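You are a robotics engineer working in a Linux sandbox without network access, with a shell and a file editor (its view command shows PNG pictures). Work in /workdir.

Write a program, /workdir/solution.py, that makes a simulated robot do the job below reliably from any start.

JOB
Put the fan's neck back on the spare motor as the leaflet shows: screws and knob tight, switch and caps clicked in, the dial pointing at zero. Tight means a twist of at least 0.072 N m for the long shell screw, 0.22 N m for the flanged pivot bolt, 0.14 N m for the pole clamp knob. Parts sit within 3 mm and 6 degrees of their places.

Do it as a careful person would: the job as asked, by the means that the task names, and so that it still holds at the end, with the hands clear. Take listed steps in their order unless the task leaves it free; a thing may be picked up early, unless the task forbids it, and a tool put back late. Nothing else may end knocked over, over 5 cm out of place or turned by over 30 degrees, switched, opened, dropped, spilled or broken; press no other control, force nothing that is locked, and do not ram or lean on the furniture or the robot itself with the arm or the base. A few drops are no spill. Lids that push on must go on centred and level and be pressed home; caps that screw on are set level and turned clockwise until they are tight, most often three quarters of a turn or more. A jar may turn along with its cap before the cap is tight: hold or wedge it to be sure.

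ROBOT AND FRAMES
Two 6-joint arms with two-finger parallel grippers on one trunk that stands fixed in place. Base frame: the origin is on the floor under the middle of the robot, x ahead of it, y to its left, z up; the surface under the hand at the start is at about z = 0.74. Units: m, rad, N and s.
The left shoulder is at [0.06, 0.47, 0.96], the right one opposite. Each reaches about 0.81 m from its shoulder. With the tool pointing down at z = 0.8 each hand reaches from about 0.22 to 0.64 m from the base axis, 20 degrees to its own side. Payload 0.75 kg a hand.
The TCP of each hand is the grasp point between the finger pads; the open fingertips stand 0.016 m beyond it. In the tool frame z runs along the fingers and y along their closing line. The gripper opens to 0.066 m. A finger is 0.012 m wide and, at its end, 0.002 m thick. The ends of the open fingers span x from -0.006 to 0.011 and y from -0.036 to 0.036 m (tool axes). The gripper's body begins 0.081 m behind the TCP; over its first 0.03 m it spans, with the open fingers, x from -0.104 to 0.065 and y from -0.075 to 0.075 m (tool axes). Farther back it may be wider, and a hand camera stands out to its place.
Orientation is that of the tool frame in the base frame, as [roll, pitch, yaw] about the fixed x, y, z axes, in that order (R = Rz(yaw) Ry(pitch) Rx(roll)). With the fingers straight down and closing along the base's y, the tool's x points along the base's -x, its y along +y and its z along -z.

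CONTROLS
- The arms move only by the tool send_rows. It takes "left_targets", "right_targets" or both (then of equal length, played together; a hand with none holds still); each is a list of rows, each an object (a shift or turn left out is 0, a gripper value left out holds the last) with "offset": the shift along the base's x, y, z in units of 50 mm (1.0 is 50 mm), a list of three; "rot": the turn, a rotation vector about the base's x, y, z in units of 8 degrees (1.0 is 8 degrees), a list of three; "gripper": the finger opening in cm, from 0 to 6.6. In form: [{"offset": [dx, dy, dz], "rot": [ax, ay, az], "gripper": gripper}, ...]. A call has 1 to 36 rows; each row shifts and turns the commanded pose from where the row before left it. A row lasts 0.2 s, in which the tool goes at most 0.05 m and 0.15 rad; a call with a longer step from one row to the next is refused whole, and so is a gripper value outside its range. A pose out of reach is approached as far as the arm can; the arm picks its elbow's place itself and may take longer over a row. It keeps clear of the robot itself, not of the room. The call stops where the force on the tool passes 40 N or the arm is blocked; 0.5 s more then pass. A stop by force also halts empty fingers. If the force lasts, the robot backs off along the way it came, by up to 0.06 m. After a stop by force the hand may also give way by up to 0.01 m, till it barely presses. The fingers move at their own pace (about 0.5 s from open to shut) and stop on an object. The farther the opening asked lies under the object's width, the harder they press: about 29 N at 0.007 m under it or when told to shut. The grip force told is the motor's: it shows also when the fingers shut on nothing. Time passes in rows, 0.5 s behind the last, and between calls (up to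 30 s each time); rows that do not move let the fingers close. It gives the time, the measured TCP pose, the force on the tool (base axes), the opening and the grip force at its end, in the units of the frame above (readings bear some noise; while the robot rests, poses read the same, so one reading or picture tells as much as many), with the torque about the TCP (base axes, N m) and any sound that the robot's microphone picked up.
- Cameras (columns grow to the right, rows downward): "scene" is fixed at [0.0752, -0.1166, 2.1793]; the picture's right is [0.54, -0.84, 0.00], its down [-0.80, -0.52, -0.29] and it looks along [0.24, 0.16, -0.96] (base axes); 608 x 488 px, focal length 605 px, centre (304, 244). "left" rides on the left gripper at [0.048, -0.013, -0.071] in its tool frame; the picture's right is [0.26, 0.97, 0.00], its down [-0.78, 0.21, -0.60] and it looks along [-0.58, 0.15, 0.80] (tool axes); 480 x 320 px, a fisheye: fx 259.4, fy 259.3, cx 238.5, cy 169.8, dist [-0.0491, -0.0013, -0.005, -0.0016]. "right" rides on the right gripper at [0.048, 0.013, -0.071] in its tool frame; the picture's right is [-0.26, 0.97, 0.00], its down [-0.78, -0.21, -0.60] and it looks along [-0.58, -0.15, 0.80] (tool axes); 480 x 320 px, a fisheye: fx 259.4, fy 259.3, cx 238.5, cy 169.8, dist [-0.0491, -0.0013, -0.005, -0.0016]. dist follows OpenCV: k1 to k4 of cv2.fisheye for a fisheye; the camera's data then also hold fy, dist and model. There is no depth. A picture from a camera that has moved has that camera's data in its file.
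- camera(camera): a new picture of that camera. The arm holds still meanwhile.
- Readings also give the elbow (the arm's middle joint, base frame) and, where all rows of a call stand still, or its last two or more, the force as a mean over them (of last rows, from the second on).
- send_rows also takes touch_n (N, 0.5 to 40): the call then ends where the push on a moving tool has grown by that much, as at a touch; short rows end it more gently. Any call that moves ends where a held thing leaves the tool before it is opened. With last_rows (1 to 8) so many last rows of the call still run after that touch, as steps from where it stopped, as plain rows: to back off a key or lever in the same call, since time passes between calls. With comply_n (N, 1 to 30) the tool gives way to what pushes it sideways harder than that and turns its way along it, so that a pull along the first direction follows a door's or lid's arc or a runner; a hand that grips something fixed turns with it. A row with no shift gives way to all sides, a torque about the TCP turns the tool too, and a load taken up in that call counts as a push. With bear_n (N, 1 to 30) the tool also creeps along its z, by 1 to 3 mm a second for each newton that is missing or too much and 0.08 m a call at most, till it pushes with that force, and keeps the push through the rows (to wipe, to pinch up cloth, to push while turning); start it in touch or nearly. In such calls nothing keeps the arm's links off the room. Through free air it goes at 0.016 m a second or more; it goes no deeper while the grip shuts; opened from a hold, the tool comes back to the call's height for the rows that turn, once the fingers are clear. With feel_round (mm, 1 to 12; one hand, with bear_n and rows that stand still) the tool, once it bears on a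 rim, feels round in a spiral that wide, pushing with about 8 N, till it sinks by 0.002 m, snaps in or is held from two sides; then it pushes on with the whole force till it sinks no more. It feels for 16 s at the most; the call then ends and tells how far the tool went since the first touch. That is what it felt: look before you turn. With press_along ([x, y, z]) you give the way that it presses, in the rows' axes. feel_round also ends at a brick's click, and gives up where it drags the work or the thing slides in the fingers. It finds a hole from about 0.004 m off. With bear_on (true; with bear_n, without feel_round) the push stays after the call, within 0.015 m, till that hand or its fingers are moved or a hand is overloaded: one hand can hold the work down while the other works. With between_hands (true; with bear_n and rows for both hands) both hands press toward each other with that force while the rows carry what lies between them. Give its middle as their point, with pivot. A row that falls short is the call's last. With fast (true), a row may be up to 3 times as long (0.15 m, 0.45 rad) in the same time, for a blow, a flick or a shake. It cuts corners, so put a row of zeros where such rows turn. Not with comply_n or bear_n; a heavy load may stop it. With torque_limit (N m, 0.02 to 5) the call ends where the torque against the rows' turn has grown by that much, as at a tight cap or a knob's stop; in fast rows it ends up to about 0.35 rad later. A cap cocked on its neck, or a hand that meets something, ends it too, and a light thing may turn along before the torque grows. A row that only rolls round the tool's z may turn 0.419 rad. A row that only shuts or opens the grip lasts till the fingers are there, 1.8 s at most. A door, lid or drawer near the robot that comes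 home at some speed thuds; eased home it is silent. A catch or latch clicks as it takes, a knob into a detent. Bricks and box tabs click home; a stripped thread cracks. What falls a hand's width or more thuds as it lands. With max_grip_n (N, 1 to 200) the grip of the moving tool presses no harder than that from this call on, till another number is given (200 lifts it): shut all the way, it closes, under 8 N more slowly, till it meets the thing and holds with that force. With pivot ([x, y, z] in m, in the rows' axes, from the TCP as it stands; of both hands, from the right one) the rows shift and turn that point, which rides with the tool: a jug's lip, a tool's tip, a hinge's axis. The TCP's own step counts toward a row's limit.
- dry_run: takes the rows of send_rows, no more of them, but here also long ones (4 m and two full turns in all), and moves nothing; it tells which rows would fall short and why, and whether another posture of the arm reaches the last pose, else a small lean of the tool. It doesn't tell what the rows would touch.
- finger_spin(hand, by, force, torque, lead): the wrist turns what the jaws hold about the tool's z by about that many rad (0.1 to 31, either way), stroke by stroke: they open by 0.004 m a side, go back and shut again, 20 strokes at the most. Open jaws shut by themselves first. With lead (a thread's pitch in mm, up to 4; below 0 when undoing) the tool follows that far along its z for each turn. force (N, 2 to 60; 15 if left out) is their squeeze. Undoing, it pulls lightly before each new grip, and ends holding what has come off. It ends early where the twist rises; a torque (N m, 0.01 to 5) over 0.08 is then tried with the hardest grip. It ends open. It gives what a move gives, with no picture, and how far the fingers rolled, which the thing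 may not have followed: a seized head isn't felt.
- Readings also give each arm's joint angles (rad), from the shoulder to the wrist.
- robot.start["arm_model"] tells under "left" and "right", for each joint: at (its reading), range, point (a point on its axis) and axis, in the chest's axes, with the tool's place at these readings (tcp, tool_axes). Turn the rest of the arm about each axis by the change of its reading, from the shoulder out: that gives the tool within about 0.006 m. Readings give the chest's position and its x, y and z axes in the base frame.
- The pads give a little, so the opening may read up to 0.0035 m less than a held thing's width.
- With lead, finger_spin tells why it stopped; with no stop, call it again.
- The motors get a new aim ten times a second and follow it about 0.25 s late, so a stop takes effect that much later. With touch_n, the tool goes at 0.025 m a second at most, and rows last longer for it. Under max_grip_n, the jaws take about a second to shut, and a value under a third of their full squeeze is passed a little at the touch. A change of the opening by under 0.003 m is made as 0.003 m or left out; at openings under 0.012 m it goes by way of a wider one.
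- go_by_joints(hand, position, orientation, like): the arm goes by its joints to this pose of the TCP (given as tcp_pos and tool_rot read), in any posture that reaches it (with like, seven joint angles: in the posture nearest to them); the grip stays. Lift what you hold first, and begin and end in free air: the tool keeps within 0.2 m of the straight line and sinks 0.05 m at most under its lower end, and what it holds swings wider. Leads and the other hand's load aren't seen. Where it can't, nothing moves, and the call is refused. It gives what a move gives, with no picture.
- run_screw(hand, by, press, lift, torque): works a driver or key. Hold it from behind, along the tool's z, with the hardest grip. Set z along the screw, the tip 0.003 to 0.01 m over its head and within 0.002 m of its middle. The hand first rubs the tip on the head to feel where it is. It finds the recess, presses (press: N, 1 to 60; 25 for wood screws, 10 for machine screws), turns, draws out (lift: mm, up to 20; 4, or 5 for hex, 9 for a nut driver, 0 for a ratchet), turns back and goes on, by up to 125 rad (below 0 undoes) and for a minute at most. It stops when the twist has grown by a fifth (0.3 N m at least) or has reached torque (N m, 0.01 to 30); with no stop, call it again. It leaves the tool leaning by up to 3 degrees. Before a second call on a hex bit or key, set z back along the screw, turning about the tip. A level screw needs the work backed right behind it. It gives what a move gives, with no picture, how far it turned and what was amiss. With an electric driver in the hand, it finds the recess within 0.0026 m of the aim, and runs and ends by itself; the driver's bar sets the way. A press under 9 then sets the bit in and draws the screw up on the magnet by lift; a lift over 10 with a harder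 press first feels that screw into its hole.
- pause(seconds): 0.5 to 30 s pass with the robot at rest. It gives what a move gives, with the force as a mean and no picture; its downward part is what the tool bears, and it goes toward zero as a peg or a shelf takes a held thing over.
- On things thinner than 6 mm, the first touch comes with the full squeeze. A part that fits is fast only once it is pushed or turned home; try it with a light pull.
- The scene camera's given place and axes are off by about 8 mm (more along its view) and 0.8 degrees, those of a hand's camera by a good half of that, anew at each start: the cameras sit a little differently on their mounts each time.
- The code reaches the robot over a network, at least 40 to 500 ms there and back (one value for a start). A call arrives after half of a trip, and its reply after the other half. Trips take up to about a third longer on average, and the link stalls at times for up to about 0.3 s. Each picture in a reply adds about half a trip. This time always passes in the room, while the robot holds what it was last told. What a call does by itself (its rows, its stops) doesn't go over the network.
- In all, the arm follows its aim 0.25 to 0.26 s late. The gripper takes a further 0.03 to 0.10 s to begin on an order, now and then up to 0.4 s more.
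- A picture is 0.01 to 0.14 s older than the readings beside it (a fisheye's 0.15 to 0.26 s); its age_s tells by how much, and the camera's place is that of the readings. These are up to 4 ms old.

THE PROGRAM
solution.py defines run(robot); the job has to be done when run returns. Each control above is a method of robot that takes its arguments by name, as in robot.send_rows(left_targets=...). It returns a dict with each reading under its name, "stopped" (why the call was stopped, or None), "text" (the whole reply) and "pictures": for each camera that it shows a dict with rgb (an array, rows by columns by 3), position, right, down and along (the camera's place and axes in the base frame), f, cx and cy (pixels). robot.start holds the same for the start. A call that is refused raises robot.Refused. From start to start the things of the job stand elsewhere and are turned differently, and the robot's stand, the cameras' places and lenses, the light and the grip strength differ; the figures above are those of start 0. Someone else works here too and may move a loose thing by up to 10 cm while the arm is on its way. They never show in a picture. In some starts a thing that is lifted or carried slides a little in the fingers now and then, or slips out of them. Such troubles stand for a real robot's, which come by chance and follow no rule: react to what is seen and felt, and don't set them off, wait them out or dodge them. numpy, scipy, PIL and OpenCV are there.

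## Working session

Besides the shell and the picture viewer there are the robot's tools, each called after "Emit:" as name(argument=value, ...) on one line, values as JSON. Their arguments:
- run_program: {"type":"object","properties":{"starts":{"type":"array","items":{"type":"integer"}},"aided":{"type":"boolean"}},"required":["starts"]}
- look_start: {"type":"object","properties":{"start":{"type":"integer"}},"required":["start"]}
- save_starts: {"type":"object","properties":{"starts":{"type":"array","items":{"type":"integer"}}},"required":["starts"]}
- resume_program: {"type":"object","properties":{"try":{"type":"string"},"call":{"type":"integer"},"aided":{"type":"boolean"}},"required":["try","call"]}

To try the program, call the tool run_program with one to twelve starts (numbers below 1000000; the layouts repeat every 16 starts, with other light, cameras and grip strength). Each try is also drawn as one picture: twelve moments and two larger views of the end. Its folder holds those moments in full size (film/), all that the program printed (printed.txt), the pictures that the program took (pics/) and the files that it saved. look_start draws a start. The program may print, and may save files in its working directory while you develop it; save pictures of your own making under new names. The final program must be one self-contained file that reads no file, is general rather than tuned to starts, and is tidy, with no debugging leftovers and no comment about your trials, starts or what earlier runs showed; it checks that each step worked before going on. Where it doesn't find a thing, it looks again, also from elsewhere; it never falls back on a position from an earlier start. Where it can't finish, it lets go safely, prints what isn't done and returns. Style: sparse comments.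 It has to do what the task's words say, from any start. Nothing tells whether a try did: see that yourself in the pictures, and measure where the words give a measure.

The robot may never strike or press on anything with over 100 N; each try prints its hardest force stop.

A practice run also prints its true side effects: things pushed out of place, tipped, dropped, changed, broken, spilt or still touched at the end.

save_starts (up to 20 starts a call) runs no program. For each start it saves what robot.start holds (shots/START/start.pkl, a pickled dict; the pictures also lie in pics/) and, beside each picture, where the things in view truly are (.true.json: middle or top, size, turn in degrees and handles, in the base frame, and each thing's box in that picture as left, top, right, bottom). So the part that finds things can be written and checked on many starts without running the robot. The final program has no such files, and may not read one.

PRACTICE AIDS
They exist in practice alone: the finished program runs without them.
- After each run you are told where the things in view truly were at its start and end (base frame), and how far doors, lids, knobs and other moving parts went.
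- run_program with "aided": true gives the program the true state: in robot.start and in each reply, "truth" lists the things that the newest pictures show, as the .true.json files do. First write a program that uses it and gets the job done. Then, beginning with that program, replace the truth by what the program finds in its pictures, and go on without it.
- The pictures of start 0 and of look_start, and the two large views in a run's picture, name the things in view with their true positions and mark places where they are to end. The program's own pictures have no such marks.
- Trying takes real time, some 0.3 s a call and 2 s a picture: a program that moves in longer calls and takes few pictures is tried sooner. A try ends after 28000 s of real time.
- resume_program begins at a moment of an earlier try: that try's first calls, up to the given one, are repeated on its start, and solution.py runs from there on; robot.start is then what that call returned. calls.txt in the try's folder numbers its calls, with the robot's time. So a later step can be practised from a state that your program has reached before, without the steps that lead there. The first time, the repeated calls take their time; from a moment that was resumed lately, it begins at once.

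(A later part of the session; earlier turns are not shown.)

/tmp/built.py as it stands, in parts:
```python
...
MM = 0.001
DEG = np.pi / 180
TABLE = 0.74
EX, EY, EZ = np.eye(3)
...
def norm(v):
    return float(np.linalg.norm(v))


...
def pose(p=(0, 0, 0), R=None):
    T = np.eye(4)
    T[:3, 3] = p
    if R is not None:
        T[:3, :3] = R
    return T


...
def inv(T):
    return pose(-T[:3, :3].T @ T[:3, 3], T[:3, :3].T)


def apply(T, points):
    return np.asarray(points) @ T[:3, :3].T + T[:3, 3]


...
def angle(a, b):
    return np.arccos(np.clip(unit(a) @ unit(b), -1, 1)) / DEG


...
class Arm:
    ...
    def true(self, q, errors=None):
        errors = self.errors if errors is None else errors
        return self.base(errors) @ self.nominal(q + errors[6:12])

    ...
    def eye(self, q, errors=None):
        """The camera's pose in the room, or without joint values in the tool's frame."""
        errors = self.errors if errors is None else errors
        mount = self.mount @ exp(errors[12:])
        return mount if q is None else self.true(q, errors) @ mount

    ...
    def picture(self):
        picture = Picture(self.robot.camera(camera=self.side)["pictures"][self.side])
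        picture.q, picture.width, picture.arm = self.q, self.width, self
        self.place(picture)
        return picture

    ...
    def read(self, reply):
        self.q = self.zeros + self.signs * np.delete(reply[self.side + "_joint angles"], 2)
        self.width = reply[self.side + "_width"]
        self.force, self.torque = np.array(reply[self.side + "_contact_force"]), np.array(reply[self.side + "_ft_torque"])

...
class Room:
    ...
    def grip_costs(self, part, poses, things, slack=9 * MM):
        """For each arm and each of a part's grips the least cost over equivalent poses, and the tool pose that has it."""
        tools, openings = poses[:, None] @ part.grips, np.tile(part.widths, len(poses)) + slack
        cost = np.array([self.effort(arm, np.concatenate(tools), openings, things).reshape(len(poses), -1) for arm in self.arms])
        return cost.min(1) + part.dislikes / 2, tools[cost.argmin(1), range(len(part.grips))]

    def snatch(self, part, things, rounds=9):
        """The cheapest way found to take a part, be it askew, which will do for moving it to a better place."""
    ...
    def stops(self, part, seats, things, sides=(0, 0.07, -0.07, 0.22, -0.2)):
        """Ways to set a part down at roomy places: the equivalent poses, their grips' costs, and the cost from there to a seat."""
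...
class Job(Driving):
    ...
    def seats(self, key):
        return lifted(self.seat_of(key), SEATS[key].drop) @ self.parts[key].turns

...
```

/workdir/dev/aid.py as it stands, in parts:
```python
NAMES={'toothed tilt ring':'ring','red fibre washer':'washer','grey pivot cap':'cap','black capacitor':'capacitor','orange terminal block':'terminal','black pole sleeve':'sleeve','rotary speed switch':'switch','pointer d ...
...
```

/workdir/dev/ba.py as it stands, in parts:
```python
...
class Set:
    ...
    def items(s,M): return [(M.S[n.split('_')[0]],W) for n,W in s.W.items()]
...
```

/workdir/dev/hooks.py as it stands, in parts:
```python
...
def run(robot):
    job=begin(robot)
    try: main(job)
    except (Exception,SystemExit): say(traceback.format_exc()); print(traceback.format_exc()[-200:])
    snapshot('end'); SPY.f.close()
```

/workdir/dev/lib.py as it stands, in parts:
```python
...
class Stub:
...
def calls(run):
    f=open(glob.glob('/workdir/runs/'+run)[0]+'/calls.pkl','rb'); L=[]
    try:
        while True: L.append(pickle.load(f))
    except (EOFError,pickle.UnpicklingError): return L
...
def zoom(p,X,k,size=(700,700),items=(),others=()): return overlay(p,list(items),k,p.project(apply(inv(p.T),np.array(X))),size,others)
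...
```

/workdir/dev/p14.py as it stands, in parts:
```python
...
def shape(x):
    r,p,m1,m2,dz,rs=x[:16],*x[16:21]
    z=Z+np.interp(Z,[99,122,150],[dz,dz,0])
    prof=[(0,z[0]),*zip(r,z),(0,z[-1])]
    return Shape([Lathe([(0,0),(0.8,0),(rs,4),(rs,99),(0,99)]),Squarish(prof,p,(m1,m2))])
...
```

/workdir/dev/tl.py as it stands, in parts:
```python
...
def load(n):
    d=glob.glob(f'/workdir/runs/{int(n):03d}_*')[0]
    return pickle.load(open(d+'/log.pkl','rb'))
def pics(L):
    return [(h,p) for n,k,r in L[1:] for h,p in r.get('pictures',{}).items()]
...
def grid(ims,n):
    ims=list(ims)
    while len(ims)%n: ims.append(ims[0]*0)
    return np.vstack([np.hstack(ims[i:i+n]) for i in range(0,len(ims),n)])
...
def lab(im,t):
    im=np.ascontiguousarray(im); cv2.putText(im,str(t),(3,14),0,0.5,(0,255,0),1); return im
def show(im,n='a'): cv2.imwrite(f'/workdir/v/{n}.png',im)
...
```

```bash
cd /workdir; W=170 dev/L 034_start78 'STEP bolt' 'STEP turn_bolt' | head -50;  W=170 dev/L 034_start80 'STEP bush' 'STEP cap' | head -50
```

```text
1293 2003s STEP bolt real 2803 cpu 124
1293 2003s route pivot bolt 5.93 right via tilt 11 slope -1 w 5 open 12
1298 2021s refine pivot bolt n 145 score 0.40 moved -0.8,0.1,-0.0 0.8,0.8,-3.4 est-true -0.1,0.0,-0.1 tilt 71/71 yaw 45/-166.0
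1303 2028s TEXT stopped (right hand): the held thing left the tool; the commanded pose is now the measured one
1304 2029s TROUBLE the right arm was stopped
1317 2056s route pivot bolt 5.71 right via tilt 12 slope -1 w 5 open 12
1320 2069s refine pivot bolt n 146 score 0.44 moved 0.0,-0.2,0.0 0.3,0.4,-1.4 est-true 1.2,-0.1,-0.2 tilt 71/71 yaw 45/-167.0
1332 2086s gripped 4.2,3.3,9.2 rot -0.6,-1.7,-0.4 F -7.7,-4.5,10.5 w 17.5 z 29.1
1332 2086s TROUBLE the pivot bolt isn't in the fingers
1351 2133s route pivot bolt 5.55 right via tilt 11 slope -0 w 5 open 12
1354 2148s refine pivot bolt n 150 score 0.35 moved 0.1,-0.2,-0.0 -0.7,0.3,0.7 est-true 1.0,0.1,1.0 tilt 72/71 yaw 45/-168.0
1364 2161s gripped -0.2,0.3,-0.4 rot -0.3,0.0,0.1 F -3.2,-1.3,5.1 w 3.2 z 19.6
1366 2163s grasp pivot bolt n 15 score 0.02 moved -0.0,-0.0,-0.0 -0.0,0.0,-0.0 est-true -4.7,-5.1,-1.3 tilt 71/82 yaw 45/175.0
1381 2184s refine pivot bolt n 154 score 0.31 moved -0.2,5.3,0.0 0.0,-1.2,3.5 est-true 0.4,0.0,-0.1 tilt 71/71 yaw 90/-121.0
1381 2184s route pivot bolt 3.22 left direct tilt 34 slope 1 w 21 open 28
1386 2202s refine pivot bolt n 163 score 0.44 moved -0.1,-0.4,-0.1 -0.3,0.7,-2.0 est-true 0.3,-0.4,-0.2 tilt 71/71 yaw 90/-121.0
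1395 2214s gripped -0.6,0.2,-1.7 rot 0.2,0.3,0.1 F -3.5,5.8,4.5 w 19.3 z 21.0
1397 2215s grasp pivot bolt n 128 score 0.48 moved 0.2,-0.3,-0.4 -2.1,0.1,-0.8 est-true 1.1,0.0,-0.8 tilt 73/72 yaw 91/-120.0
1401 2227s grasp pivot bolt n 123 score 0.66 moved -0.3,0.3,-4.0 2.0,1.5,0.0 est-true -0.0,1.0,-1.2 tilt 2/1 yaw -75/94.0
1414 2244s inserted -1.6,0.6,6.1 rot 0.5,0.7,0.0 F -3.6,1.5,4.2 w 19.6 z 99.4
1415 2246s TEXT stopped in row 1 (left hand): the force on the tool passed its limit at 40 N (the readings are from after the stop); the commanded pose is now the measure
1416 2247s TROUBLE the left arm was stopped
1418 2251s TEXT stopped in row 5 (left hand): the held thing left the tool; the commanded pose is now the measured one
1419 2252s TROUBLE the left arm was stopped
1424 2259s refine pivot bolt n 150 score 0.69 moved 0.0,-0.0,5.0 0.3,-0.2,0.0 est-true 0.0,-0.0,-1.1 tilt 0/0 yaw -75/-132.0
1424 2259s refine pivot bolt n 150 score 0.68 moved -0.3,-1.9,4.9 -11.9,2.1,-0.1 est-true -0.3,-1.9,-1.1 tilt 12/0 yaw -74/-132.0
1424 2259s STEP turn_bolt real 3009 cpu 149
1682 2521s STEP bush real 3434 cpu 140
1682 2521s route cord bush 1.09 right via tilt 0 slope -0 w 16 open 23
1685 2531s refine cord bush n 138 score 0.64 moved 0.3,-0.1,0.1 -0.0,0.0,-0.0 est-true 0.5,0.3,0.4 tilt 0/0 yaw 0/-77.0
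1695 2544s gripped 0.3,1.7,-0.1 rot -0.1,-0.1,0.6 F -3.3,-4.0,3.4 w 10.4 z 26.4
1697 2546s grasp cord bush n 71 score 0.34 moved -0.3,0.7,-2.0 1.5,2.2,0.0 est-true -0.1,1.1,-1.6 tilt 3/0 yaw -0/-82.0
1710 2564s refine cord bush n 137 score 0.65 moved 1.0,-1.8,0.0 0.0,0.0,0.0 est-true 0.8,0.6,-0.1 tilt 0/0 yaw 15/-66.0
1710 2564s route cord bush 0.04 left direct tilt 0 slope -0 w 16 open 23
1715 2577s refine cord bush n 133 score 0.51 moved -0.0,-0.4,0.1 0.1,0.2,0.0 est-true 0.8,0.2,-0.0 tilt 0/0 yaw 15/-66.0
1722 2586s gripped 1.4,-1.2,-0.6 rot -0.4,0.0,0.0 F -1.4,1.1,2.5 w 10.4 z 25.5
1724 2588s grasp cord bush n 70 score 0.21 moved -0.1,0.5,-0.4 -0.0,0.1,-0.0 est-true 1.5,-0.8,-0.5 tilt 0/0 yaw 15/-65.0
1727 2593s grasp cord bush n 84 score 0.44 moved -0.4,0.4,-0.6 -0.6,-0.6,-0.0 est-true 0.9,0.6,0.5 tilt 1/1 yaw 46/-30.0
1727 2593s refine upper shell n 357 score 0.51 moved 0.0,1.6,-0.3 0.1,0.5,-0.0 est-true 0.6,-0.2,0.6 tilt 0/0 yaw 0/-91.0
1733 2601s inserted 0.7,-1.0,7.4 rot -0.3,-0.3,-0.1 F 3.4,-2.1,11.6 w 14.4 z 139.8
1741 2610s inserted -1.6,0.9,-5.0 rot 0.6,0.8,0.0 F -0.3,0.6,1.2 w 14.4 z 127.3
1743 2611s grasp cord bush n 86 score 0.37 moved 1.4,-1.3,8.8 1.2,-3.1,-0.0 est-true 1.7,-0.1,-2.4 tilt 3/6 yaw 45/-27.0
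1743 2611s refine upper shell n 373 score 0.50 moved 0.3,0.0,-0.1 -0.1,-0.1,-0.2 est-true 0.8,-0.2,0.5 tilt 0/0 yaw 0/-91.0
1758 2635s refine cord bush n 121 score 0.52 moved -0.1,-0.8,-0.0 0.0,-0.0,-0.0 est-true 0.6,-0.7,-0.1 tilt 0/0 yaw 30/-42.0
1758 2635s route cord bush 0.04 left direct tilt 0 slope 0 w 16 open 23
1762 2639s refine cord bush n 131 score 0.55 moved 0.3,0.4,-0.0 0.3,0.2,-0.0 est-true 0.9,-0.3,-0.1 tilt 0/0 yaw 30/-42.0
1768 2647s gripped -0.6,0.9,-2.3 rot 0.0,0.1,0.1 F 1.7,-1.9,2.0 w 10.4 z 23.6
1770 2649s grasp cord bush n 60 score 0.28 moved 0.1,-0.1,-0.2 0.2,-0.0,-0.0 est-true 0.3,0.7,-0.8 tilt 0/0 yaw 29/-42.0
1773 2654s grasp cord bush n 77 score 0.42 moved 0.1,0.0,-0.1 0.4,0.6,-0.0 est-true 0.2,0.1,-0.6 tilt 0/1 yaw 45/-27.0
1773 2654s refine upper shell n 384 score 0.48 moved -0.4,-0.0,0.1 -0.2,-0.0,-0.2 est-true 0.5,-0.2,0.6 tilt 0/0 yaw -0/-91.0
1781 2664s inserted 0.7,0.6,5.6 rot -0.3,-0.1,-0.1 F -3.2,2.4,10.1 w 14.4 z 135.9
1789 2672s inserted 0.0,0.3,1.9 rot -0.0,0.1,-0.1 F 0.5,-1.9,5.7 w 14.4 z 132.1
1791 2674s grasp cord bush n 81 score 0.37 moved 0.4,-0.2,3.6 0.0,-2.2,-0.0 est-true 0.8,0.0,-1.4 tilt 2/2 yaw 45/-27.0
1791 2674s refine upper shell n 356 score 0.50 moved -0.2,0.6,-0.3 0.1,0.2,-0.2 est-true 0.3,0.3,0.3 tilt 0/0 yaw -0/-91.0
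1798 2682s inserted -0.0,0.2,5.4 rot -0.1,0.2,-0.0 F 8.9,-6.2,10.1 w 14.4 z 131.5
1807 2692s inserted 0.2,0.0,2.3 rot 0.1,0.3,0.2 F -6.7,5.2,4.1 w 14.4 z 128.3
1809 2693s grasp cord bush n 92 score 0.35 moved 0.0,0.0,4.8 -0.5,-1.7,0.0 est-true 0.8,0.4,-0.2 tilt 2/2 yaw 45/-27.0
1809 2693s refine upper shell n 365 score 0.49 moved 0.6,-0.2,0.1 -0.1,-0.3,-0.1 est-true 0.8,0.1,0.3 tilt 0/0 yaw -1/-91.0
1819 2705s inserted 1.4,-0.2,6.5 rot -0.2,-0.0,0.3 F -5.5,4.1,11.6 w 14.4 z 128.1
1825 2712s inserted 1.5,-0.2,5.3 rot -0.0,0.2,-0.0 F 0.4,1.1,14.5 w 14.4 z 126.9
1827 2713s grasp cord bush n 95 score 0.28 moved 0.1,-0.1,0.0 0.6,0.2,-0.0 est-true 0.8,0.4,-0.6 tilt 1/1 yaw 44/-27.0
1827 2713s refine upper shell n 337 score 0.52 moved 0.2,-0.1,0.1 -0.0,-0.2,-0.0 est-true 1.0,-0.0,0.4 tilt 0/0 yaw -1/-91.0
1838 2726s inserted 1.4,-0.7,5.8 rot -0.2,-0.1,0.5 F -0.7,1.0,11.0 w 14.4 z 127.7
1844 2733s inserted 1.4,-0.7,5.6 rot -0.2,-0.0,0.4 F 1.9,-1.7,12.8 w 14.4 z 127.5
1846 2734s grasp cord bush n 96 score 0.31 moved 0.0,-0.0,0.1 -0.2,-0.1,-0.0 est-true 1.0,-0.1,-0.5 tilt 0/0 yaw 44/-27.0
1846 2734s refine upper shell n 339 score 0.51 moved -0.4,-0.4,0.0 -0.0,-0.0,0.1 est-true 0.6,0.6,0.5 tilt 0/0 yaw -1/-91.0
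1860 2755s refine cord bush n 134 score 0.48 moved -0.8,0.3,-0.0 0.0,0.0,-0.0 est-true 0.3,0.1,-0.1 tilt 0/0 yaw 15/-57.0
1860 2755s route cord bush 0.04 left direct tilt 0 slope -0 w 16 open 23
1863 2758s refine cord bush n 132 score 0.47 moved -0.4,0.4,-0.0 0.1,0.1,0.0 est-true -0.1,0.5,-0.1 tilt 0/0 yaw 15/-57.0
1869 2765s gripped 0.1,-2.1,0.5 rot -0.4,-0.2,0.0 F -2.6,4.5,3.0 w 10.4 z 26.5
1871 2767s grasp cord bush n 77 score 0.25 moved 1.0,-1.0,-0.9 1.5,0.6,-0.0 est-true 1.5,-1.3,-0.2 tilt 1/0 yaw 15/-57.0
1874 2772s grasp cord bush n 68 score 0.30 moved 0.1,0.0,-0.1 0.9,1.2,0.0 est-true 0.7,1.1,-2.4 tilt 1/2 yaw 45/-27.0
1874 2772s refine upper shell n 375 score 0.53 moved -0.5,0.6,-0.2 0.1,0.4,0.1 est-true 0.1,1.2,0.2 tilt 0/0 yaw -0/-91.0
1884 2783s inserted -0.0,-1.1,0.7 rot -0.1,-0.1,0.0 F 6.4,-5.6,8.2 w 14.4 z 134.1
1886 2785s TEXT heard: snap
1887 2786s inserted -0.1,-1.1,-0.5 rot -0.1,-0.2,0.1 F 0.6,-0.8,4.5 w 14.4 z 133.0
1890 2790s RESULT bush est-true 2.3,1.0,-1.3 tilt 0/0 yaw -0/-27.0
```

```bash
cd /workdir; grep -l feel_round runs/*/solution.py | head; for s in 76 78; do W=150 dev/L 034_start$s 'STEP bush' 'STEP knob' | grep "inserted\|TEXT\|STEP\|TROUBLE"; done;  W=160 dev/L 034_start76 'STEP knob' 'STEP turn_knob' | head -40; cat /tmp/ra.txt /tmp/rb.txt
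```

```text
1417 2569s STEP bush real 3349 cpu 183
1475 2672s inserted -0.4,-1.0,2.8 rot 0.3,0.1,0.2 F -0.2,0.4,8.4 w 14.3 z 136.6
1476 2673s TEXT heard: snap
1477 2674s inserted 0.0,0.4,-2.3 rot 0.4,0.1,0.4 F -9.3,6.6,0.4 w 14.3 z 131.6
1480 2680s STEP cap real 3452 cpu 186
1543 2785s inserted 0.5,0.1,2.7 rot 0.7,-0.3,-0.5 F 6.5,-3.9,11.0 w 33.7 z 98.8
1545 2787s TEXT heard: snap
1546 2789s inserted 0.2,0.1,1.6 rot 0.6,0.0,-0.6 F -7.0,3.1,8.2 w 33.7 z 97.7
1549 2794s STEP knob real 3543 cpu 189
1718 2706s STEP bush real 3560 cpu 155
1754 2758s inserted -1.2,-0.3,-0.1 rot 0.8,0.4,-0.2 F -7.4,6.0,8.7 w 14.5 z 130.2
1756 2760s TEXT heard: snap
1757 2761s inserted -1.3,0.4,-1.1 rot 1.0,0.7,0.2 F -7.4,7.8,7.4 w 14.5 z 129.1
1760 2767s STEP cap real 3632 cpu 156
1780 2798s inserted -0.3,-2.5,4.3 rot -0.3,-0.3,-0.0 F 6.2,-5.1,11.5 w 33.6 z 100.7
1787 2806s inserted -2.1,-1.9,-4.5 rot -0.0,0.1,-0.8 F 10.1,-8.1,4.8 w 33.1 z 91.9
1800 2826s TEXT heard: snap
1801 2827s inserted 1.0,-1.8,1.3 rot -0.6,-0.7,0.1 F -13.9,10.7,4.8 w 12.2 z 105.9
1804 2833s STEP knob real 3723 cpu 158
1549 2794s STEP knob real 3543 cpu 189
1549 2794s route clamp knob 6.47 right via tilt 37 slope 0 w 30 open 37
1554 2813s refine clamp knob n 159 score 0.32 moved 0.8,-0.3,0.3 -0.1,-0.5,-0.2 est-true 0.6,0.4,-0.2 tilt 0/0 yaw 26/-64.0
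1562 2825s gripped 1.2,2.9,0.5 rot 0.4,-0.5,0.2 F -5.0,-4.7,2.6 w 30.3 z 34.3
1564 2827s grasp clamp knob n 156 score 0.36 moved 0.6,-0.1,0.8 -1.0,-2.0,0.9 est-true 0.5,-0.3,-0.0 tilt 2/1 yaw 28/-63.0
1576 2851s refine clamp knob n 150 score 0.16 moved -3.2,-1.0,-0.0 -0.0,-0.0,0.7 est-true -1.3,-0.6,-0.1 tilt 52/49 yaw 1/-57.0
1576 2851s TROUBLE the clamp knob doesn't lie as it was set down
1597 2901s route clamp knob 0.08 left direct tilt 1 slope -0 w 30 open 37
1600 2912s refine clamp knob n 145 score 0.15 moved -1.0,0.6,0.1 0.0,-0.4,0.6 est-true 3.9,0.5,-0.5 tilt 8/49 yaw 45/-57.0
1600 2912s TROUBLE the clamp knob isn't where it was
1622 2969s route clamp knob 1.30 left direct tilt 24 slope 2 w 30 open 37
1625 2975s refine clamp knob n 142 score 0.46 moved 0.4,-0.7,-0.1 -0.0,0.2,0.6 est-true 0.1,-0.2,-0.8 tilt 47/49 yaw 3/-57.0
1630 2983s gripped 0.4,0.1,0.6 rot -0.2,-0.3,0.2 F -4.9,9.2,3.9 w 30.6 z 26.6
1632 2985s grasp clamp knob n 158 score 0.39 moved -0.3,0.2,0.1 -0.3,0.6,0.5 est-true -0.2,-0.2,-1.1 tilt 47/49 yaw 2/-56.0
1635 2991s grasp clamp knob n 158 score 0.38 moved -0.1,-0.0,0.2 -0.1,0.0,-0.2 est-true 0.5,0.9,-0.7 tilt 1/3 yaw -0/-47.0
1635 2991s refine upper shell n 442 score 0.55 moved -1.1,-1.1,-0.0 -0.0,-0.3,1.1 est-true -0.6,0.4,0.8 tilt 0/0 yaw 1/-90.0
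1652 3014s inserted -0.4,0.4,9.5 rot -0.2,-0.4,-0.2 F -3.5,3.3,9.7 w 30.6 z 142.2
1654 3015s grasp clamp knob n 159 score 0.42 moved -0.1,0.0,0.0 -0.3,0.1,-0.0 est-true 1.2,0.1,-0.6 tilt 1/3 yaw 1/-46.0
1654 3015s refine upper shell n 451 score 0.59 moved -0.1,-0.1,0.2 -0.2,0.0,0.4 est-true -0.7,0.3,1.1 tilt 0/0 yaw 1/-90.0
1664 3029s inserted 0.5,1.5,4.3 rot 0.4,0.3,-0.0 F -1.9,4.3,3.0 w 30.6 z 137.2
1668 3034s refine clamp knob n 143 score 0.44 moved 0.2,0.9,5.7 -0.3,0.1,-0.4 est-true 0.1,-0.1,-0.1 tilt 1/0 yaw 1/-45.0
1668 3034s refine clamp knob n 143 score 0.45 moved 0.8,1.3,5.0 0.8,-0.3,-0.4 est-true 0.7,0.2,-0.8 tilt 0/0 yaw 1/-45.0
1668 3034s STEP turn_knob real 3741 cpu 203
FAILED screw2 that lies out of reach
034_start71 98 1070
```

```bash
cd /workdir; cat src/f_room.py
```

```text
# ---------------------------------------------------------------- finding a way

FAR = 40 * MM


def lattice(low, high, step):
    """Points on the table, rows along x and columns along y."""
    x, y = np.meshgrid(np.arange(low[0], high[0], step), np.arange(low[1], high[1], step), indexing="ij")
    return np.stack([x, y, np.full(x.shape, TABLE)], -1)


Take = collections.namedtuple("Take", "cost arm grip tool opening", defaults=[None] * 4)


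class Room:
    """What stands where, and which moves keep clear of it."""

    def __init__(self, robot):
        self.robot = robot
        self.arms = [Arm(robot, "left"), Arm(robot, "right")]
        fixtures = cradle_shape() + stands_shape()
        self.wood = fixtures + Shape([box(*TOP, (-20, 0))])
        self.bench = Thing(fixtures + motor_shape() + surroundings_shape())
        self.leaflet = Thing(leaflet_shape())
        self.trunk = Thing(Shape([box((-150, 182), 1260, (700, 832))]), np.eye(4))
        self.parts = make_parts()
        self.driver = Part("screwdriver", driver_shape(), 4, None, pinch(109, 27), (95,))
        self.hand, self.busy = hand_shape(), self.arms[0]
        self.random = np.random.default_rng(0)

    def things(self, *but):
        """All that stands round the busy hand, among it the other hand if that holds something out."""
        but += (self.busy.held,)
        found = [(p.shape, p.T) for p in (self.bench, self.leaflet, self.trunk, self.driver, *self.parts.values()) if p.T is not None and p not in but]
        return found + [(self.hand, arm.tool) for arm in self.arms if arm.held is not None and arm is not self.busy]

    def distance(self, points, things, limit=FAR):
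        """From points to the nearest of the things, up to a limit."""
        flat = points.reshape(-1, 3)
        out = np.full(len(flat), limit)
        for shape, T in things:
            ids = np.flatnonzero(((flat - apply(T, shape.middle)) ** 2).sum(1) < (shape.radius + limit) ** 2)
            local = apply(inv(T), flat[ids])
            close = (local.max(0, initial=-9) > shape.lows - limit) & (local.min(0, initial=9) < shape.highs + limit)
            for i in np.flatnonzero(close.all(1)):
                near = ((local > shape.lows[i] - limit) & (local < shape.highs[i] + limit)).all(1)
                if near.any():
                    out[ids[near]] = np.minimum(out[ids[near]], shape.solids[i].distance(local[near]))
        return out.reshape(points.shape[:-1])

    def clearance(self, arm, q, opening, things, load=None, enough=10 * MM):
        """The least room to spare around the hand, the forearm and a load, for a stack of joint values."""
        elbow, wrist, tool = (arm.base(arm.errors) @ T for T in arm.chain(q + arm.errors[6:12]))
        local = HAND[:, :3] + HAND[:, 3:4] * EY * (np.zeros(len(q)) + opening)[:, None, None]
        local[..., 1] *= -np.sign(arm.shoulder[1])
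        needs = HAND[:, 4]
        if load is not None:
            local, needs = np.concatenate([local, np.tile(load, (len(q), 1, 1))], 1), np.r_[needs, np.zeros(len(load))]
        points = local @ tool[:, :3, :3].transpose(0, 2, 1) + tool[:, None, :3, 3]
        forearm = wrist[:, None, :3, 3] + np.linspace(0, 0.7, 7)[:, None] * (elbow - wrist)[:, None, :3, 3]
        points, needs = np.concatenate([points, forearm], 1), np.r_[needs, np.linspace(41, 52, 7) * MM]
        spare = np.minimum((points[..., 2] - TABLE - needs + 4 * np.maximum(points[..., 2] - TABLE - needs, 0)).min(1), enough)
        for group in (needs < 11 * MM, needs >= 11 * MM):
            gaps = self.distance(points[:, group], things, needs[group].max() + enough) - needs[group]
            spare = np.minimum(spare, gaps.min(1))
        return spare

    def effort(self, arm, tools, openings, things, sloping=14):
        """A cost for each tool pose; infinite where the hand can't come down to it or its jaws slope too much."""
        cost = np.full(len(tools), np.inf)
        tilt, slope = np.arccos(np.clip(-tools[:, 2, 2], -1, 1)) / DEG, np.abs(tools[:, 2, 1]) / (sloping * DEG)
        ids = np.flatnonzero((tilt < 63) & (slope < 1))
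        q, above = arm.joints(tools[ids]), arm.joints(lifted(tools[ids], 35 * MM))
        stretch = np.maximum(arm.stretch(q), arm.stretch(above))
        cost[ids] = ((tilt[ids] / 32) ** 2 + 5 * slope[ids] ** 2 + 0.03 * q[:, 5] ** 2 + np.exp((0.2 - q[:, 4]) / 0.12)
                     + 2 * np.exp((stretch - REACH) / (8 * MM)))
        ok = arm.allows(q) & arm.allows(above) & (np.abs(q[:, 5]) < 2.9) & (stretch < REACH - 3 * MM)
        for joints, weight in ((q, 0.6), (above, 0.4)):
            if ok.any():
                spare = self.clearance(arm, joints[ok], (np.zeros(len(tools)) + openings)[ids[ok]], things, enough=5 * MM)
                cost[ids[ok]] += weight * (1 - spare / (5 * MM)) ** 2
                ok[ok] = spare >= 0
        cost[ids[~ok]] = np.inf
        return cost

    def grip_costs(self, part, poses, things, slack=9 * MM):
        """For each arm and each of a part's grips the least cost over equivalent poses, and the tool pose that has it."""
        tools, openings = poses[:, None] @ part.grips, np.tile(part.widths, len(poses)) + slack
        cost = np.array([self.effort(arm, np.concatenate(tools), openings, things).reshape(len(poses), -1) for arm in self.arms])
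        return cost.min(1) + part.dislikes / 2, tools[cost.argmin(1), range(len(part.grips))]

    def snatch(self, part, things, rounds=9):
        """The cheapest way found to take a part, be it askew, which will do for moving it to a better place."""
        pads, best = (part.T @ part.turns)[:, None] @ part.grips @ pose(PAD), Take(np.inf)
        upright = np.argwhere((pads[..., 2, 2] < -0.4) & (np.abs(pads[..., 2, 1]) < 0.14 + np.abs(pads[..., 2, 1]).min(0)))
        for tries in range(rounds if len(upright) else 0):
            turns, grips = self.random.choice(upright, 5000 * (1 + tries)).T
            skews, slopes, rises = self.random.uniform(-1, 1, (3, len(grips))) ** (1 if tries else 3)
            skews, slopes, chosen = skews * part.askews[grips] * DEG, slopes * 30 * DEG, pads[turns, grips]
            headings, aslant = np.arctan2(chosen[:, 1, 1], chosen[:, 0, 1]), np.arccos(np.cos(skews) * np.cos(slopes))
            tools = spun(2, headings + skews) @ spun(1, slopes) @ spun(2, -headings) @ chosen
            tools[:, :3, 3] = chosen[:, :3, 3] + np.abs(rises * slopes * part.widths[grips] / 4)[:, None] * EZ
            tools, openings = tools @ pose(-PAD), (part.widths[grips] + 14 * MM * np.sin(aslant)) / np.cos(aslant) + 7 * MM
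            openings = np.minimum(openings, WIDEST)
            for arm in self.arms:
                cost = self.effort(arm, tools, openings, [*things, (part.shape, part.T)], 32) + part.dislikes[grips] + (skews / 0.45) ** 2
                if cost.min() < best.cost:
                    best = Take(cost.min(), arm, *(values[cost.argmin()] for values in (grips, tools, openings)))
            if best.cost < 3 + 1.5 * tries:
                break
        return best

    def stops(self, part, seats, things, sides=(0, 0.07, -0.07, 0.22, -0.2)):
        """Ways to set a part down at roomy places: the equivalent poses, their grips' costs, and the cost from there to a seat."""
        front = apply(self.bench.T, EX * TOP[0][0] * MM)[0]
        points = lattice((max(front + 0.05, 0.26), -0.36), (0.48, 0.55), 0.01).reshape(-1, 3)
        room = self.distance(points + np.array([3, 60])[:, None, None] * MM * EZ, things, part.shape.radius + 32 * MM).min(0)
        stays = [(stay, 5 * abs(stay[2, 2] - part.resting(stay)[2, 2])) for stay in part.stays]
        if not any(np.allclose(part.resting(part.T), stay) for stay in part.stays):
            stays.append((part.resting(part.T), 2))
        stops, dislikes = [], []
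        for side in sides:
            spot = points[(5 * room - np.hypot(points[:, 0] - 0.32, points[:, 1] - side)).argmax()]
            room = room - (np.linalg.norm(points - spot, axis=1) < 0.045)
            for stay, dislike in stays:
                for yaw in np.arange(0, 360 / (part.fold if abs(stay[2, 2]) > 0.99 else 1), 45):
                    T = turn(EZ, yaw) @ stay
                    stops.append(pose(spot - apply(T, part.shape.middle) * [1, 1, 0]) @ T @ part.turns)
                    dislikes.append(1 + dislike)
        there = np.array([self.grip_costs(part, poses, things)[0] for poses in stops])
        onward = self.grip_costs(part, seats, self.things(part), 4 * MM)[0]
        for _ in range(3):
            remaining = (there + onward).min((1, 2)) + dislikes
            onward = np.minimum(onward, (there + remaining[:, None, None]).min(0))
        return np.array(stops), there, remaining

    def route(self, part, seats):
        """How to take a part on its cheapest way to a seat, and the stops if it has to be set down between."""
        things, stops = self.things(part), None
        first, tools = self.grip_costs(part, part.T @ part.turns, things)
        total = first + self.grip_costs(part, seats, things, 4 * MM)[0]
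        if total.min() > 1.5:
            stops = _, there, remaining = self.stops(part, seats, things)
            via = first + (there + remaining[:, None, None]).min(0)
            moved = remaining[[part.resting(T) is part.resting(part.T) for T in stops[0][:, 0]]].min() + 2
            if moved < min(via.min(), total.min()):
                take = self.snatch(part, things)
                if take.cost + moved < min(via.min(), total.min()):
                    return take, stops
            total, stops = (via, stops) if via.min() < total.min() else (total, None)
        side, grip = np.unravel_index(total.argmin(), total.shape)
        return Take(total.min(), self.arms[side], grip, tools[side, grip], part.widths[grip] + 7 * MM), stops

    def way(self, arm, goal, width):
        """A path to joint values over and round whatever stands between."""
        load, things = None if arm.held is None else apply(arm.grasp, arm.held.points), self.things()
        ends = self.clearance(arm, np.array([arm.q, goal]), width, things, load, 25 * MM)
        ways = []
        for swing, rise in itertools.product((0, 0.3, -0.3), (0, 0.06, 0.12, 0.2, 0.3, 0.45, 0.6)):
            stops = [arm.q, *(np.clip(q + rise * np.array([swing, -1, 0, 0, 1, 0]), *arm.limits) for q in (arm.q, goal) if rise), goal]
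            path = sum((arm.paced(a, b) for a, b in zip(stops, stops[1:])), [])
            fine = np.vstack([np.linspace(a, b, 2, endpoint=False) for a, b in zip([arm.q, *path], path)])
            gone = np.r_[0, np.cumsum(np.abs(np.diff(fine, axis=0)) @ [0.5, 0.5, 0.35, 0.2, 0.2, 0.1])]
            wanted = np.minimum(np.minimum(ends[0] + gone / 5, ends[1] + (gone[-1] - gone) / 5), 25 * MM) - 3 * MM
            spare = self.clearance(arm, fine, width, things, load, 25 * MM)
            if spare.min() > min(ends.min(), 0) - 3 * MM:
                if (spare > wanted).all():
                    return path
                ways.append(((spare - wanted / 2).min() + spare.min(), path))
        if not ways:
            raise Trouble("there is no clear way")
        return max(ways, key=lambda way: way[0])[1]

    def travel(self, arm, goal, opening=None):
        self.busy = arm
        if opening is not None and opening < arm.width - 8 * MM:
            arm.grip(opening)
        arm.follow(self.way(arm, goal, max(arm.width, opening or 0)), opening, free=False)
        arm.nudge(np.zeros(6))
```

```bash
cd /workdir/dev; export OMP_NUM_THREADS=1 OPENBLAS_NUM_THREADS=1; cat > t7.py <<'E'
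from lib import *
S=pickle.load(open('/workdir/runs/034_start79/state_screw1.pkl','rb')); job=Job(Stub(S['start'])); job.bench.T=S['bench']
for k,v in S['parts'].items(): job.parts[k].T,job.parts[k].sure,job.parts[k].fitted=v
job.leaflet.T=S['leaflet']; job.driver.T=S['driver']
for a,x in zip(job.arms,S['arms']): a.__dict__.update(x)
part=job.parts['screw1']; print(part.T[:3,3],[(k,(p.T[:3,3]*1e3).round()) for k,p in job.parts.items() if norm(p.T[:3,3]-part.T[:3,3])<.12])
for a in job.arms: print(a.errors[:6]*1e3,a.errors[6:12]/DEG)
things=job.things(part); first,tools=job.grip_costs(part,part.T@part.turns,things); seat=job.grip_costs(part,job.seats('screw1'),things,4*MM)[0]
for g in range(len(part.grips)):
    if np.isfinite(first[:,g]).any() or np.isfinite(seat[:,g]).any(): print(g,round(angle(part.grips[g][:3,2],-EZ)),part.widths[g],first[:,g],seat[:,g])
print(job.stops(part,job.seats('screw1'),things)[2].min(), job.snatch(part,things).cost)
E
python t7.py; W=170 ./L 034_start79 'STEP screw2' 'STEP end' | head -12
```

```text
[0.64 0.32 0.74] [('screw1', array([635., 319., 744.]))]
[-2.47 -1.46  0.06 -3.66 -1.52  3.92] [ 0.02  0.36 -0.31 -1.56 -1.99  4.9 ]
[ -5.49  -2.86   0.46   2.08  -5.22 -12.71] [-0.07  0.47 -0.26  1.36 -1.15  0.13]
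16 60 0.008199999999999999 [inf inf] [4.16 5.1 ]
17 53 0.008199999999999999 [inf inf] [3.29  inf]
18 45 0.008199999999999999 [inf inf] [2.51  inf]
19 38 0.008199999999999999 [inf inf] [1.82  inf]
20 30 0.008199999999999999 [inf inf] [1.24  inf]
21 23 0.008199999999999999 [inf inf] [0.74  inf]
22 15 0.008199999999999999 [inf inf] [0.35  inf]
23 8 0.008199999999999999 [inf inf] [0.1 inf]
24 0 0.008199999999999999 [inf inf] [0.06  inf]
25 8 0.008199999999999999 [inf inf] [0.15  inf]
26 15 0.008199999999999999 [inf inf] [0.37  inf]
27 23 0.008199999999999999 [inf inf] [0.74  inf]
28 30 0.008199999999999999 [inf inf] [1.24  inf]
29 38 0.008199999999999999 [inf inf] [1.85  inf]
30 45 0.008199999999999999 [inf inf] [2.55  inf]
inf 2.0809706029266954
417 722s STEP screw2 real 1272 cpu 114
417 722s route right shell screw 1.93 left direct tilt 23 slope 0 w 8 open 15
420 731s refine right shell screw n 97 score 0.46 moved 0.3,0.1,0.0 -0.2,0.2,0.0 est-true 0.5,0.1,-0.0 tilt 0/0 yaw -0/-90.0
425 738s gripped -0.7,0.5,-2.4 rot 0.1,0.4,0.1 F -15.5,17.4,3.1 w 8.0 z 57.3
433 746s grasp right shell screw n 127 score 0.66 moved 0.2,-0.0,0.2 -1.9,-1.3,-0.0 est-true 0.5,-0.2,0.5 tilt 2/1 yaw -1/-90.0
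436 751s grasp right shell screw n 130 score 0.64 moved -0.1,0.1,-0.1 0.5,0.2,0.0 est-true 0.9,0.4,-0.4 tilt 1/1 yaw -45/-134.0
436 751s refine upper shell n 267 score 0.49 moved 0.5,0.0,0.0 -0.1,-0.0,-0.1 est-true 0.1,0.7,0.5 tilt 0/0 yaw 0/-90.0
457 778s inserted 0.2,1.6,13.9 rot 0.3,0.1,-0.5 F -0.8,0.4,8.9 w 8.0 z 132.7
461 782s refine right shell screw n 52 score 0.25 moved -0.1,0.3,-1.2 -0.3,-0.1,-0.0 est-true 0.3,1.4,-15.7 tilt 0/4 yaw -45/-135.0
461 782s refine right shell screw n 72 score 0.29 moved 1.5,3.3,5.2 -5.7,1.4,-0.0 est-true 1.8,4.4,-9.3 tilt 6/4 yaw -45/-135.0
461 782s STEP turn_screw2 real 1348 cpu 116
465 796s refine upper shell n 234 score 0.28 moved 0.1,-1.4,0.3 -0.2,-0.2,-0.2 est-true 0.2,-1.7,0.8 tilt 0/0 yaw -0/-90.0
```

```bash
cd /workdir/dev; W=170 ./L 034_start79 'STEP turn_screw2' 'STEP washer' | head -24; grep -n "seen screw" ../runs/034_start*/log.txt | cut -c1-130| grep -v "True est-true -\?0\.\|True est-true -\?1\."; for s in 71 73 74 76 78 80 93; do echo $s; W=120 ./L 034_start$s 'STEP screw1' 'STEP drive' | grep "inserted"; done; cat /tmp/ra.txt /tmp/rb.txt; grep -n "def screw_shape" -A8 ../src/b_shapes.py;  grep -n "def upper_shape" -A16 ../src/b_shapes.py; grep -n "HOLE" ../src/b_shapes.py
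```

```text
461 782s STEP turn_screw2 real 1348 cpu 116
465 796s refine upper shell n 234 score 0.28 moved 0.1,-1.4,0.3 -0.2,-0.2,-0.2 est-true 0.2,-1.7,0.8 tilt 0/0 yaw -0/-90.0
470 802s stroke q5 -2.74 w 7.7 Fz -1 0.6,-1.4,2.0 tw -0.03 [0.388, 0.146, 0.842] -136.00
476 816s stroke q5 -2.73 w 7.7 Fz 0 -0.1,-0.8,2.2 tw 0.02 [0.388, 0.144, 0.832] -73.00
482 828s stroke q5 -2.74 w 7.7 Fz -0 -0.4,-0.4,-0.1 tw -0.03 [0.388, 0.144, 0.832] -17.00
488 841s stroke q5 -2.73 w 7.4 Fz 0 0.8,-0.3,0.9 tw -0.03 [0.389, 0.144, 0.831] 40.00
495 855s stroke q5 -2.74 w 7.4 Fz 0 -0.6,-0.2,-0.0 tw -0.03 [0.388, 0.144, 0.83] 98.00
501 869s stroke q5 -2.74 w 7.4 Fz 0 -0.6,-0.2,0.9 tw 0.00 [0.388, 0.144, 0.83] 155.00
507 882s stroke q5 -2.74 w 7.4 Fz 0 0.2,-0.5,-0.9 tw -0.01 [0.389, 0.143, 0.829] -145.00
532 910s TEXT left hand out of reach, approached as far as the arm can: row 1 (row 1: joint 6 at its end (1 is at the shoulder); short by 0.001 m and 0.105 rad)
532 910s stroke q5 3.03 w 7.4 Fz 0 -0.5,-0.6,-0.5 tw 1.41 [0.389, 0.144, 0.829] -111.00 0 2 6 4 6 2 11 7 6 1 7 3 1 4 5 5 8 5 10 6 10 6 5 2 6 141 26
537 918s stroke q5 -2.74 w 7.4 Fz 0 0.2,-0.0,-0.8 tw -0.01 [0.389, 0.144, 0.828] -105.00
569 951s stroke q5 2.98 w 7.4 Fz 0 -0.4,-0.2,-1.0 tw 0.10 [0.388, 0.144, 0.829] -59.00 0 10 5 5 12 7 9 7 8 0 10 7 0 8 3 5 7 7 3 9 4 10 5 10 5 5 11 1 10 7 15 8 10 -1
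578 964s stroke q5 -2.75 w 0.0 Fz -2 -0.8,-1.3,0.1 tw -0.03 [0.389, 0.144, 0.827] -56.00
579 966s stroke q5 -2.47 w 0.0 Fz 0 -0.5,-1.6,0.1 tw 0.09 [0.389, 0.144, 0.827] -56.00 0 9 6
583 971s STEP drive_screw1 real 1620 cpu 117
588 981s refine screwdriver n 247 score 0.66 moved -1.3,0.3,0.8 0.5,-0.3,0.2 est-true 0.5,-2.8,0.9 tilt 1/86 yaw 12/83.0
590 986s gripped 1.7,0.8,-0.5 rot -0.1,-0.2,-0.2 F -4.3,-1.6,3.3 w 25.3 z 117.0
600 996s grasp screwdriver n 359 score 0.71 moved -0.2,0.2,0.3 -0.1,0.1,-0.7 est-true 0.4,-2.9,1.0 tilt 0/87 yaw 11/90.0
603 1001s grasp screwdriver n 358 score 0.60 moved -0.1,0.0,-0.3 -0.2,-0.1,-0.1 est-true 1.0,-2.7,0.7 tilt 1/87 yaw 38/120.0
606 1008s refine screwdriver n 320 score 0.60 moved 2.6,-1.4,-1.0 0.1,-0.2,-2.7 est-true 2.6,-4.1,-0.3 tilt 1/87 yaw 36/117.0
608 1012s gripped -0.0,0.7,-0.3 rot 0.1,-0.2,0.3 F -0.2,-0.3,3.8 w 29.4 z 218.3
611 1016s grasp screwdriver n 416 score 0.60 moved 0.1,0.5,1.7 0.3,-0.1,0.3 est-true 3.1,-4.4,2.3 tilt 1/87 yaw 36/115.0
616 1028s grasp screwdriver n 414 score 0.56 moved -0.0,0.1,0.2 0.2,-0.0,0.1 est-true 4.7,2.1,1.2 tilt 0/86 yaw 118/-160.0
../runs/034_start79/log.txt:11:85 164s seen screw1 True est-true 124.8,338.7,-21.2 tilt 87/0 yaw 90/-90.0
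71
402 618s inserted -1.5,0.9,5.2 rot 0.1,0.7,-0.1 F -4.1,3.1,3.9 w 7.8 z 124.4
566 879s inserted 0.7,0.2,5.1 rot 0.5,0.2,-0.1 F 3.3,-2.7,5.8 w 7.8 z 125.8
73
399 761s inserted 0.3,0.1,39.5 rot 0.5,0.2,-0.6 F -4.4,2.8,9.1 w 7.9 z 159.6
415 783s inserted -0.2,1.1,40.1 rot 0.6,0.2,-0.2 F -3.8,1.9,9.5 w 7.9 z 160.3
431 809s inserted -2.1,-0.1,4.2 rot 0.1,0.4,-0.8 F -3.3,1.0,1.8 w 7.9 z 133.7
534 1007s inserted -0.1,-1.4,38.3 rot -0.0,0.7,-0.2 F -4.1,3.8,8.2 w 7.9 z 160.7
548 1026s inserted 0.3,-2.1,39.3 rot -0.2,0.6,0.4 F -1.6,1.3,8.2 w 7.9 z 161.3
568 1058s inserted 2.5,-1.3,5.3 rot -0.0,0.1,-0.0 F 1.0,-1.2,4.3 w 7.9 z 127.2
74
563 1068s inserted 1.5,-0.9,5.2 rot -0.1,0.1,-0.2 F 1.6,3.7,4.4 w 7.8 z 124.6
704 1310s inserted 1.6,1.2,35.9 rot 0.3,-0.3,-0.1 F 10.2,12.7,9.0 w 7.8 z 161.9
76
450 969s inserted -0.5,1.1,4.7 rot 0.4,0.4,-0.2 F -4.0,0.8,2.2 w 7.8 z 125.2
595 1220s inserted 0.1,0.3,5.2 rot 0.5,0.3,-0.4 F 0.9,0.7,6.1 w 7.8 z 123.7
78
524 871s inserted -1.3,-0.7,39.9 rot 0.3,0.2,-0.0 F -2.4,2.7,8.6 w 7.8 z 158.0
537 886s inserted 1.6,-0.5,40.5 rot 0.2,-0.5,-0.0 F -4.9,2.5,8.3 w 7.8 z 158.0
561 917s inserted -0.4,0.3,5.0 rot 0.3,-0.1,-0.0 F -0.1,-1.0,4.1 w 7.8 z 122.7
662 1098s inserted -0.9,3.8,38.0 rot 0.7,-0.2,-0.3 F 10.5,14.5,9.2 w 7.8 z 159.3
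678 1119s inserted -0.6,-0.9,4.6 rot -0.3,0.1,-0.1 F 2.4,3.7,4.8 w 7.8 z 124.4
80
482 803s inserted -0.3,2.2,5.2 rot 1.1,0.1,0.1 F -0.9,1.4,4.2 w 8.0 z 123.1
603 1004s inserted -0.3,-0.2,5.3 rot 0.1,-0.3,-0.5 F 3.4,6.6,6.0 w 8.0 z 123.3
93
377 613s inserted -0.7,-1.0,4.9 rot -0.4,0.2,0.0 F 2.6,5.3,5.1 w 7.8 z 125.8
535 843s inserted 0.9,0.8,36.6 rot 0.1,-0.1,-0.3 F 8.3,10.5,8.1 w 7.8 z 159.3
FAILED screw2 that lies out of reach
034_start71 98 1070

034_start78 179 2002
152:def screw_shape():
153-    neck, head = 40.0, 4.4
154-    return Shape([tube(2.4, 0, neck), Lathe([(0, neck), (head, neck), (head, 42.9), (3.5, 43.9), (0, 43.9)])])
155-
156-
157-def ring_shape():
158-    return Shape([tube(18.8, 0, 8.1, 8.9)])
159-
160-
115:def upper_shape():
116-    top, hole, end, pipe, post = 30.3, 3.9, -106.1, 19.4, 34.8
117-    dome = Lathe([(45, 0), (48, 0), (47.9, 8), (45.5, 15), (42.2, 21), (38.2, 26), (34, 28.5), (27, top), (hole, top),
118-                  (hole, 28), (27, 28), (40, 19)])
119-    trough = Lathe([(13, end), (pipe, end), (pipe, -42), (16, -42), (16, end + 2), (13, end + 2)], lying(0), -1)
120-    boss, bore, boss_top = 7.1, 3.2, 29.5
121-    solids = [tube(boss, 22, boss_top, bore, shift(y=y)) for y in (-post, post)]
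122-    solids += [tube(8.3, 22, 36.4, 5.7, shift(31.0)), tube(7.2, 17, 31.0, 3.5, shift(-79.5))]
123-    return Shape([dome, trough] + solids)
124-
125-
126-def switch_shape():
127-    side, height = 27.5, 27.7
128-    return Shape([box(side, side, (0, height)), tube(1.5, height, 61.5)])
129-
130-
131-def dial_shape():
7:SCREW_HOLES = dict(screw1=shift(45.2, -172, 4), screw2=shift(45.2, -200, 4))
8:KNOB_HOLE = shift(45.2, -263.7, 15.6)
9:DRIVER_HOLE = shift(10.8, -358, 6) @ turn(EZ, 12)
```

```bash
cd /workdir/dev; export OMP_NUM_THREADS=1 OPENBLAS_NUM_THREADS=1; cat >> lib.py <<'E'
def cases(run,what=None):
    """Yields (job in the recorded state, case, latest picture of the arm)."""
    L=calls(run); job=Job(Stub(L[0][3])); pics={}
    for n,name,k,r in L:
        if name=='camera': pics[n]=(k['camera'],r['pictures'][k['camera']],last,r.get('truth'))
        elif 'clock' in r: last=r
    def pic(n):
        side,d,last,tr=pics[n]; a=job.arms[side=='right']; a.read(last); a.robot.next=d; p=a.picture(); p.truth=tr; p.n=n
        if a.held is not None: p.blockers.append((a.held.shape,inv(a.eye(None))@a.grasp))
        return p
    job.pic,job.pics=pic,pics; job.s=int(run.split('start')[1])
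    for c in pickle.load(open(f'/workdir/cases/{run}.pkl','rb')):
        if what and c['what'] not in what: continue
        job.bench.T,job.driver.T,job.leaflet.T=c['bench'],c['driver'],c['leaflet']
        for k,v in c['parts'].items(): job.parts[k].T,job.parts[k].sure,job.parts[k].fitted=v
        for a,x,h in zip(job.arms,c['arms'],c['held']): a.__dict__.update(x); a.held=dict(job.parts,driver=job.driver)[h[0]] if h else None
        if c['side']: job.busy=job.arms[c['side']=='right']
        c['key']=(c['held'][c['side']=='right'] or [None])[0]
        yield job,c
def truth_err(job,c,key,T):
    part=job.parts[key]; x,y={2:(0,.1),7:(0,.1),8:(0,.1),3:(-.05,.15),6:(-.05,.15),9:(-.05,.15),4:(0,.2),10:(0,-.05),11:(0,.15),12:(0,.05),13:(0,-.1),15:(-.05,.05)}.get(job.s%16,(0,0))
    m=apply(pose([.51+x,.13+y,TABLE])@inv(job.bench.T)@T,part.shape.middle); ts=[t for t in c['truth'] if NAMES.get(t['name'],'screw' if 'shell screw' in t['name'] else '')==key.rstrip('12')]
    t=min(ts,key=lambda t:norm(m-t['centre'])); return (m-t['centre'])*1e3,t
E
cat > g2.py <<'E'
from lib import *
ims=[]
for s,ns in ((73,(380,420)),(74,(690,700)),(78,(505,545)),(78,(645,670))):
  if not os.path.exists(f'../cases/034_start{s}.pkl'): continue
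  for job,c in cases(f'034_start{s}','check_grasp'):
    if ns[0]<c['n']<ns[1] and 'screw' in c['key']:
        a=job.busy; p=job.pic(c['n']); T=a.true(p.q)@c['after']; e,t=truth_err(job,c,c['key'],T)
        print(s,c['n'],e,'tilt %.0f/%d'%(angle(T[:3,2],EZ),t['tilt']),'grasp',c['after'][:3,3]*1e3,c['after'][:3,2]/DEG)
        ims.append(lab(zoom(p,apply(T,EZ*.02),5,(330,440),[(a.held.shape,T)]),f"{s}:{c['n']}"))
show(grid(ims[:10],5))
E
ls ../cases; python g2.py
```

```text
034_start71.pkl
034_start73.pkl
034_start78.pkl
73 387 [-0.01 -0.24  0.05] tilt 1/1 grasp [ 7.85 -0.41 52.62] [ -6.47   0.82 -56.92]
73 390 [0.56 0.22 0.06] tilt 3/3 grasp [ 7.66 -0.4  52.48] [ -6.1    0.91 -56.96]
73 401 [ 0.16  0.62 -0.46] tilt 3/5 grasp [ 7.81 -0.16 52.55] [ -6.29   0.47 -56.95]
73 417 [10.95 -7.5  -8.27] tilt 17/6 grasp [-10.99   3.64  61.27] [ 12.24  -3.24 -55.88]
78 507 [0.63 0.73 1.01] tilt 1/2 grasp [25.3   0.48 46.19] [-33.61  -0.62 -46.4 ]
78 526 [ 0.69  0.33 -0.98] tilt 0/3 grasp [25.24  0.38 46.23] [-33.63  -0.49 -46.38]
78 539 [1.01 0.66 0.11] tilt 1/4 grasp [25.53  0.54 46.08] [-33.97  -0.88 -46.13]
78 649 [ 0.16  1.98 -2.41] tilt 3/2 grasp [23.93  2.79 50.9 ] [-29.34  -2.58 -49.15]
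78 652 [ 0.56  2.18 -2.  ] tilt 0/1 grasp [24.06  2.48 50.67] [-29.39  -2.34 -49.13]
78 664 [0.53 0.62 0.13] tilt 2/4 grasp [26.56  1.07 47.32] [-31.09  -1.58 -48.1 ]
```

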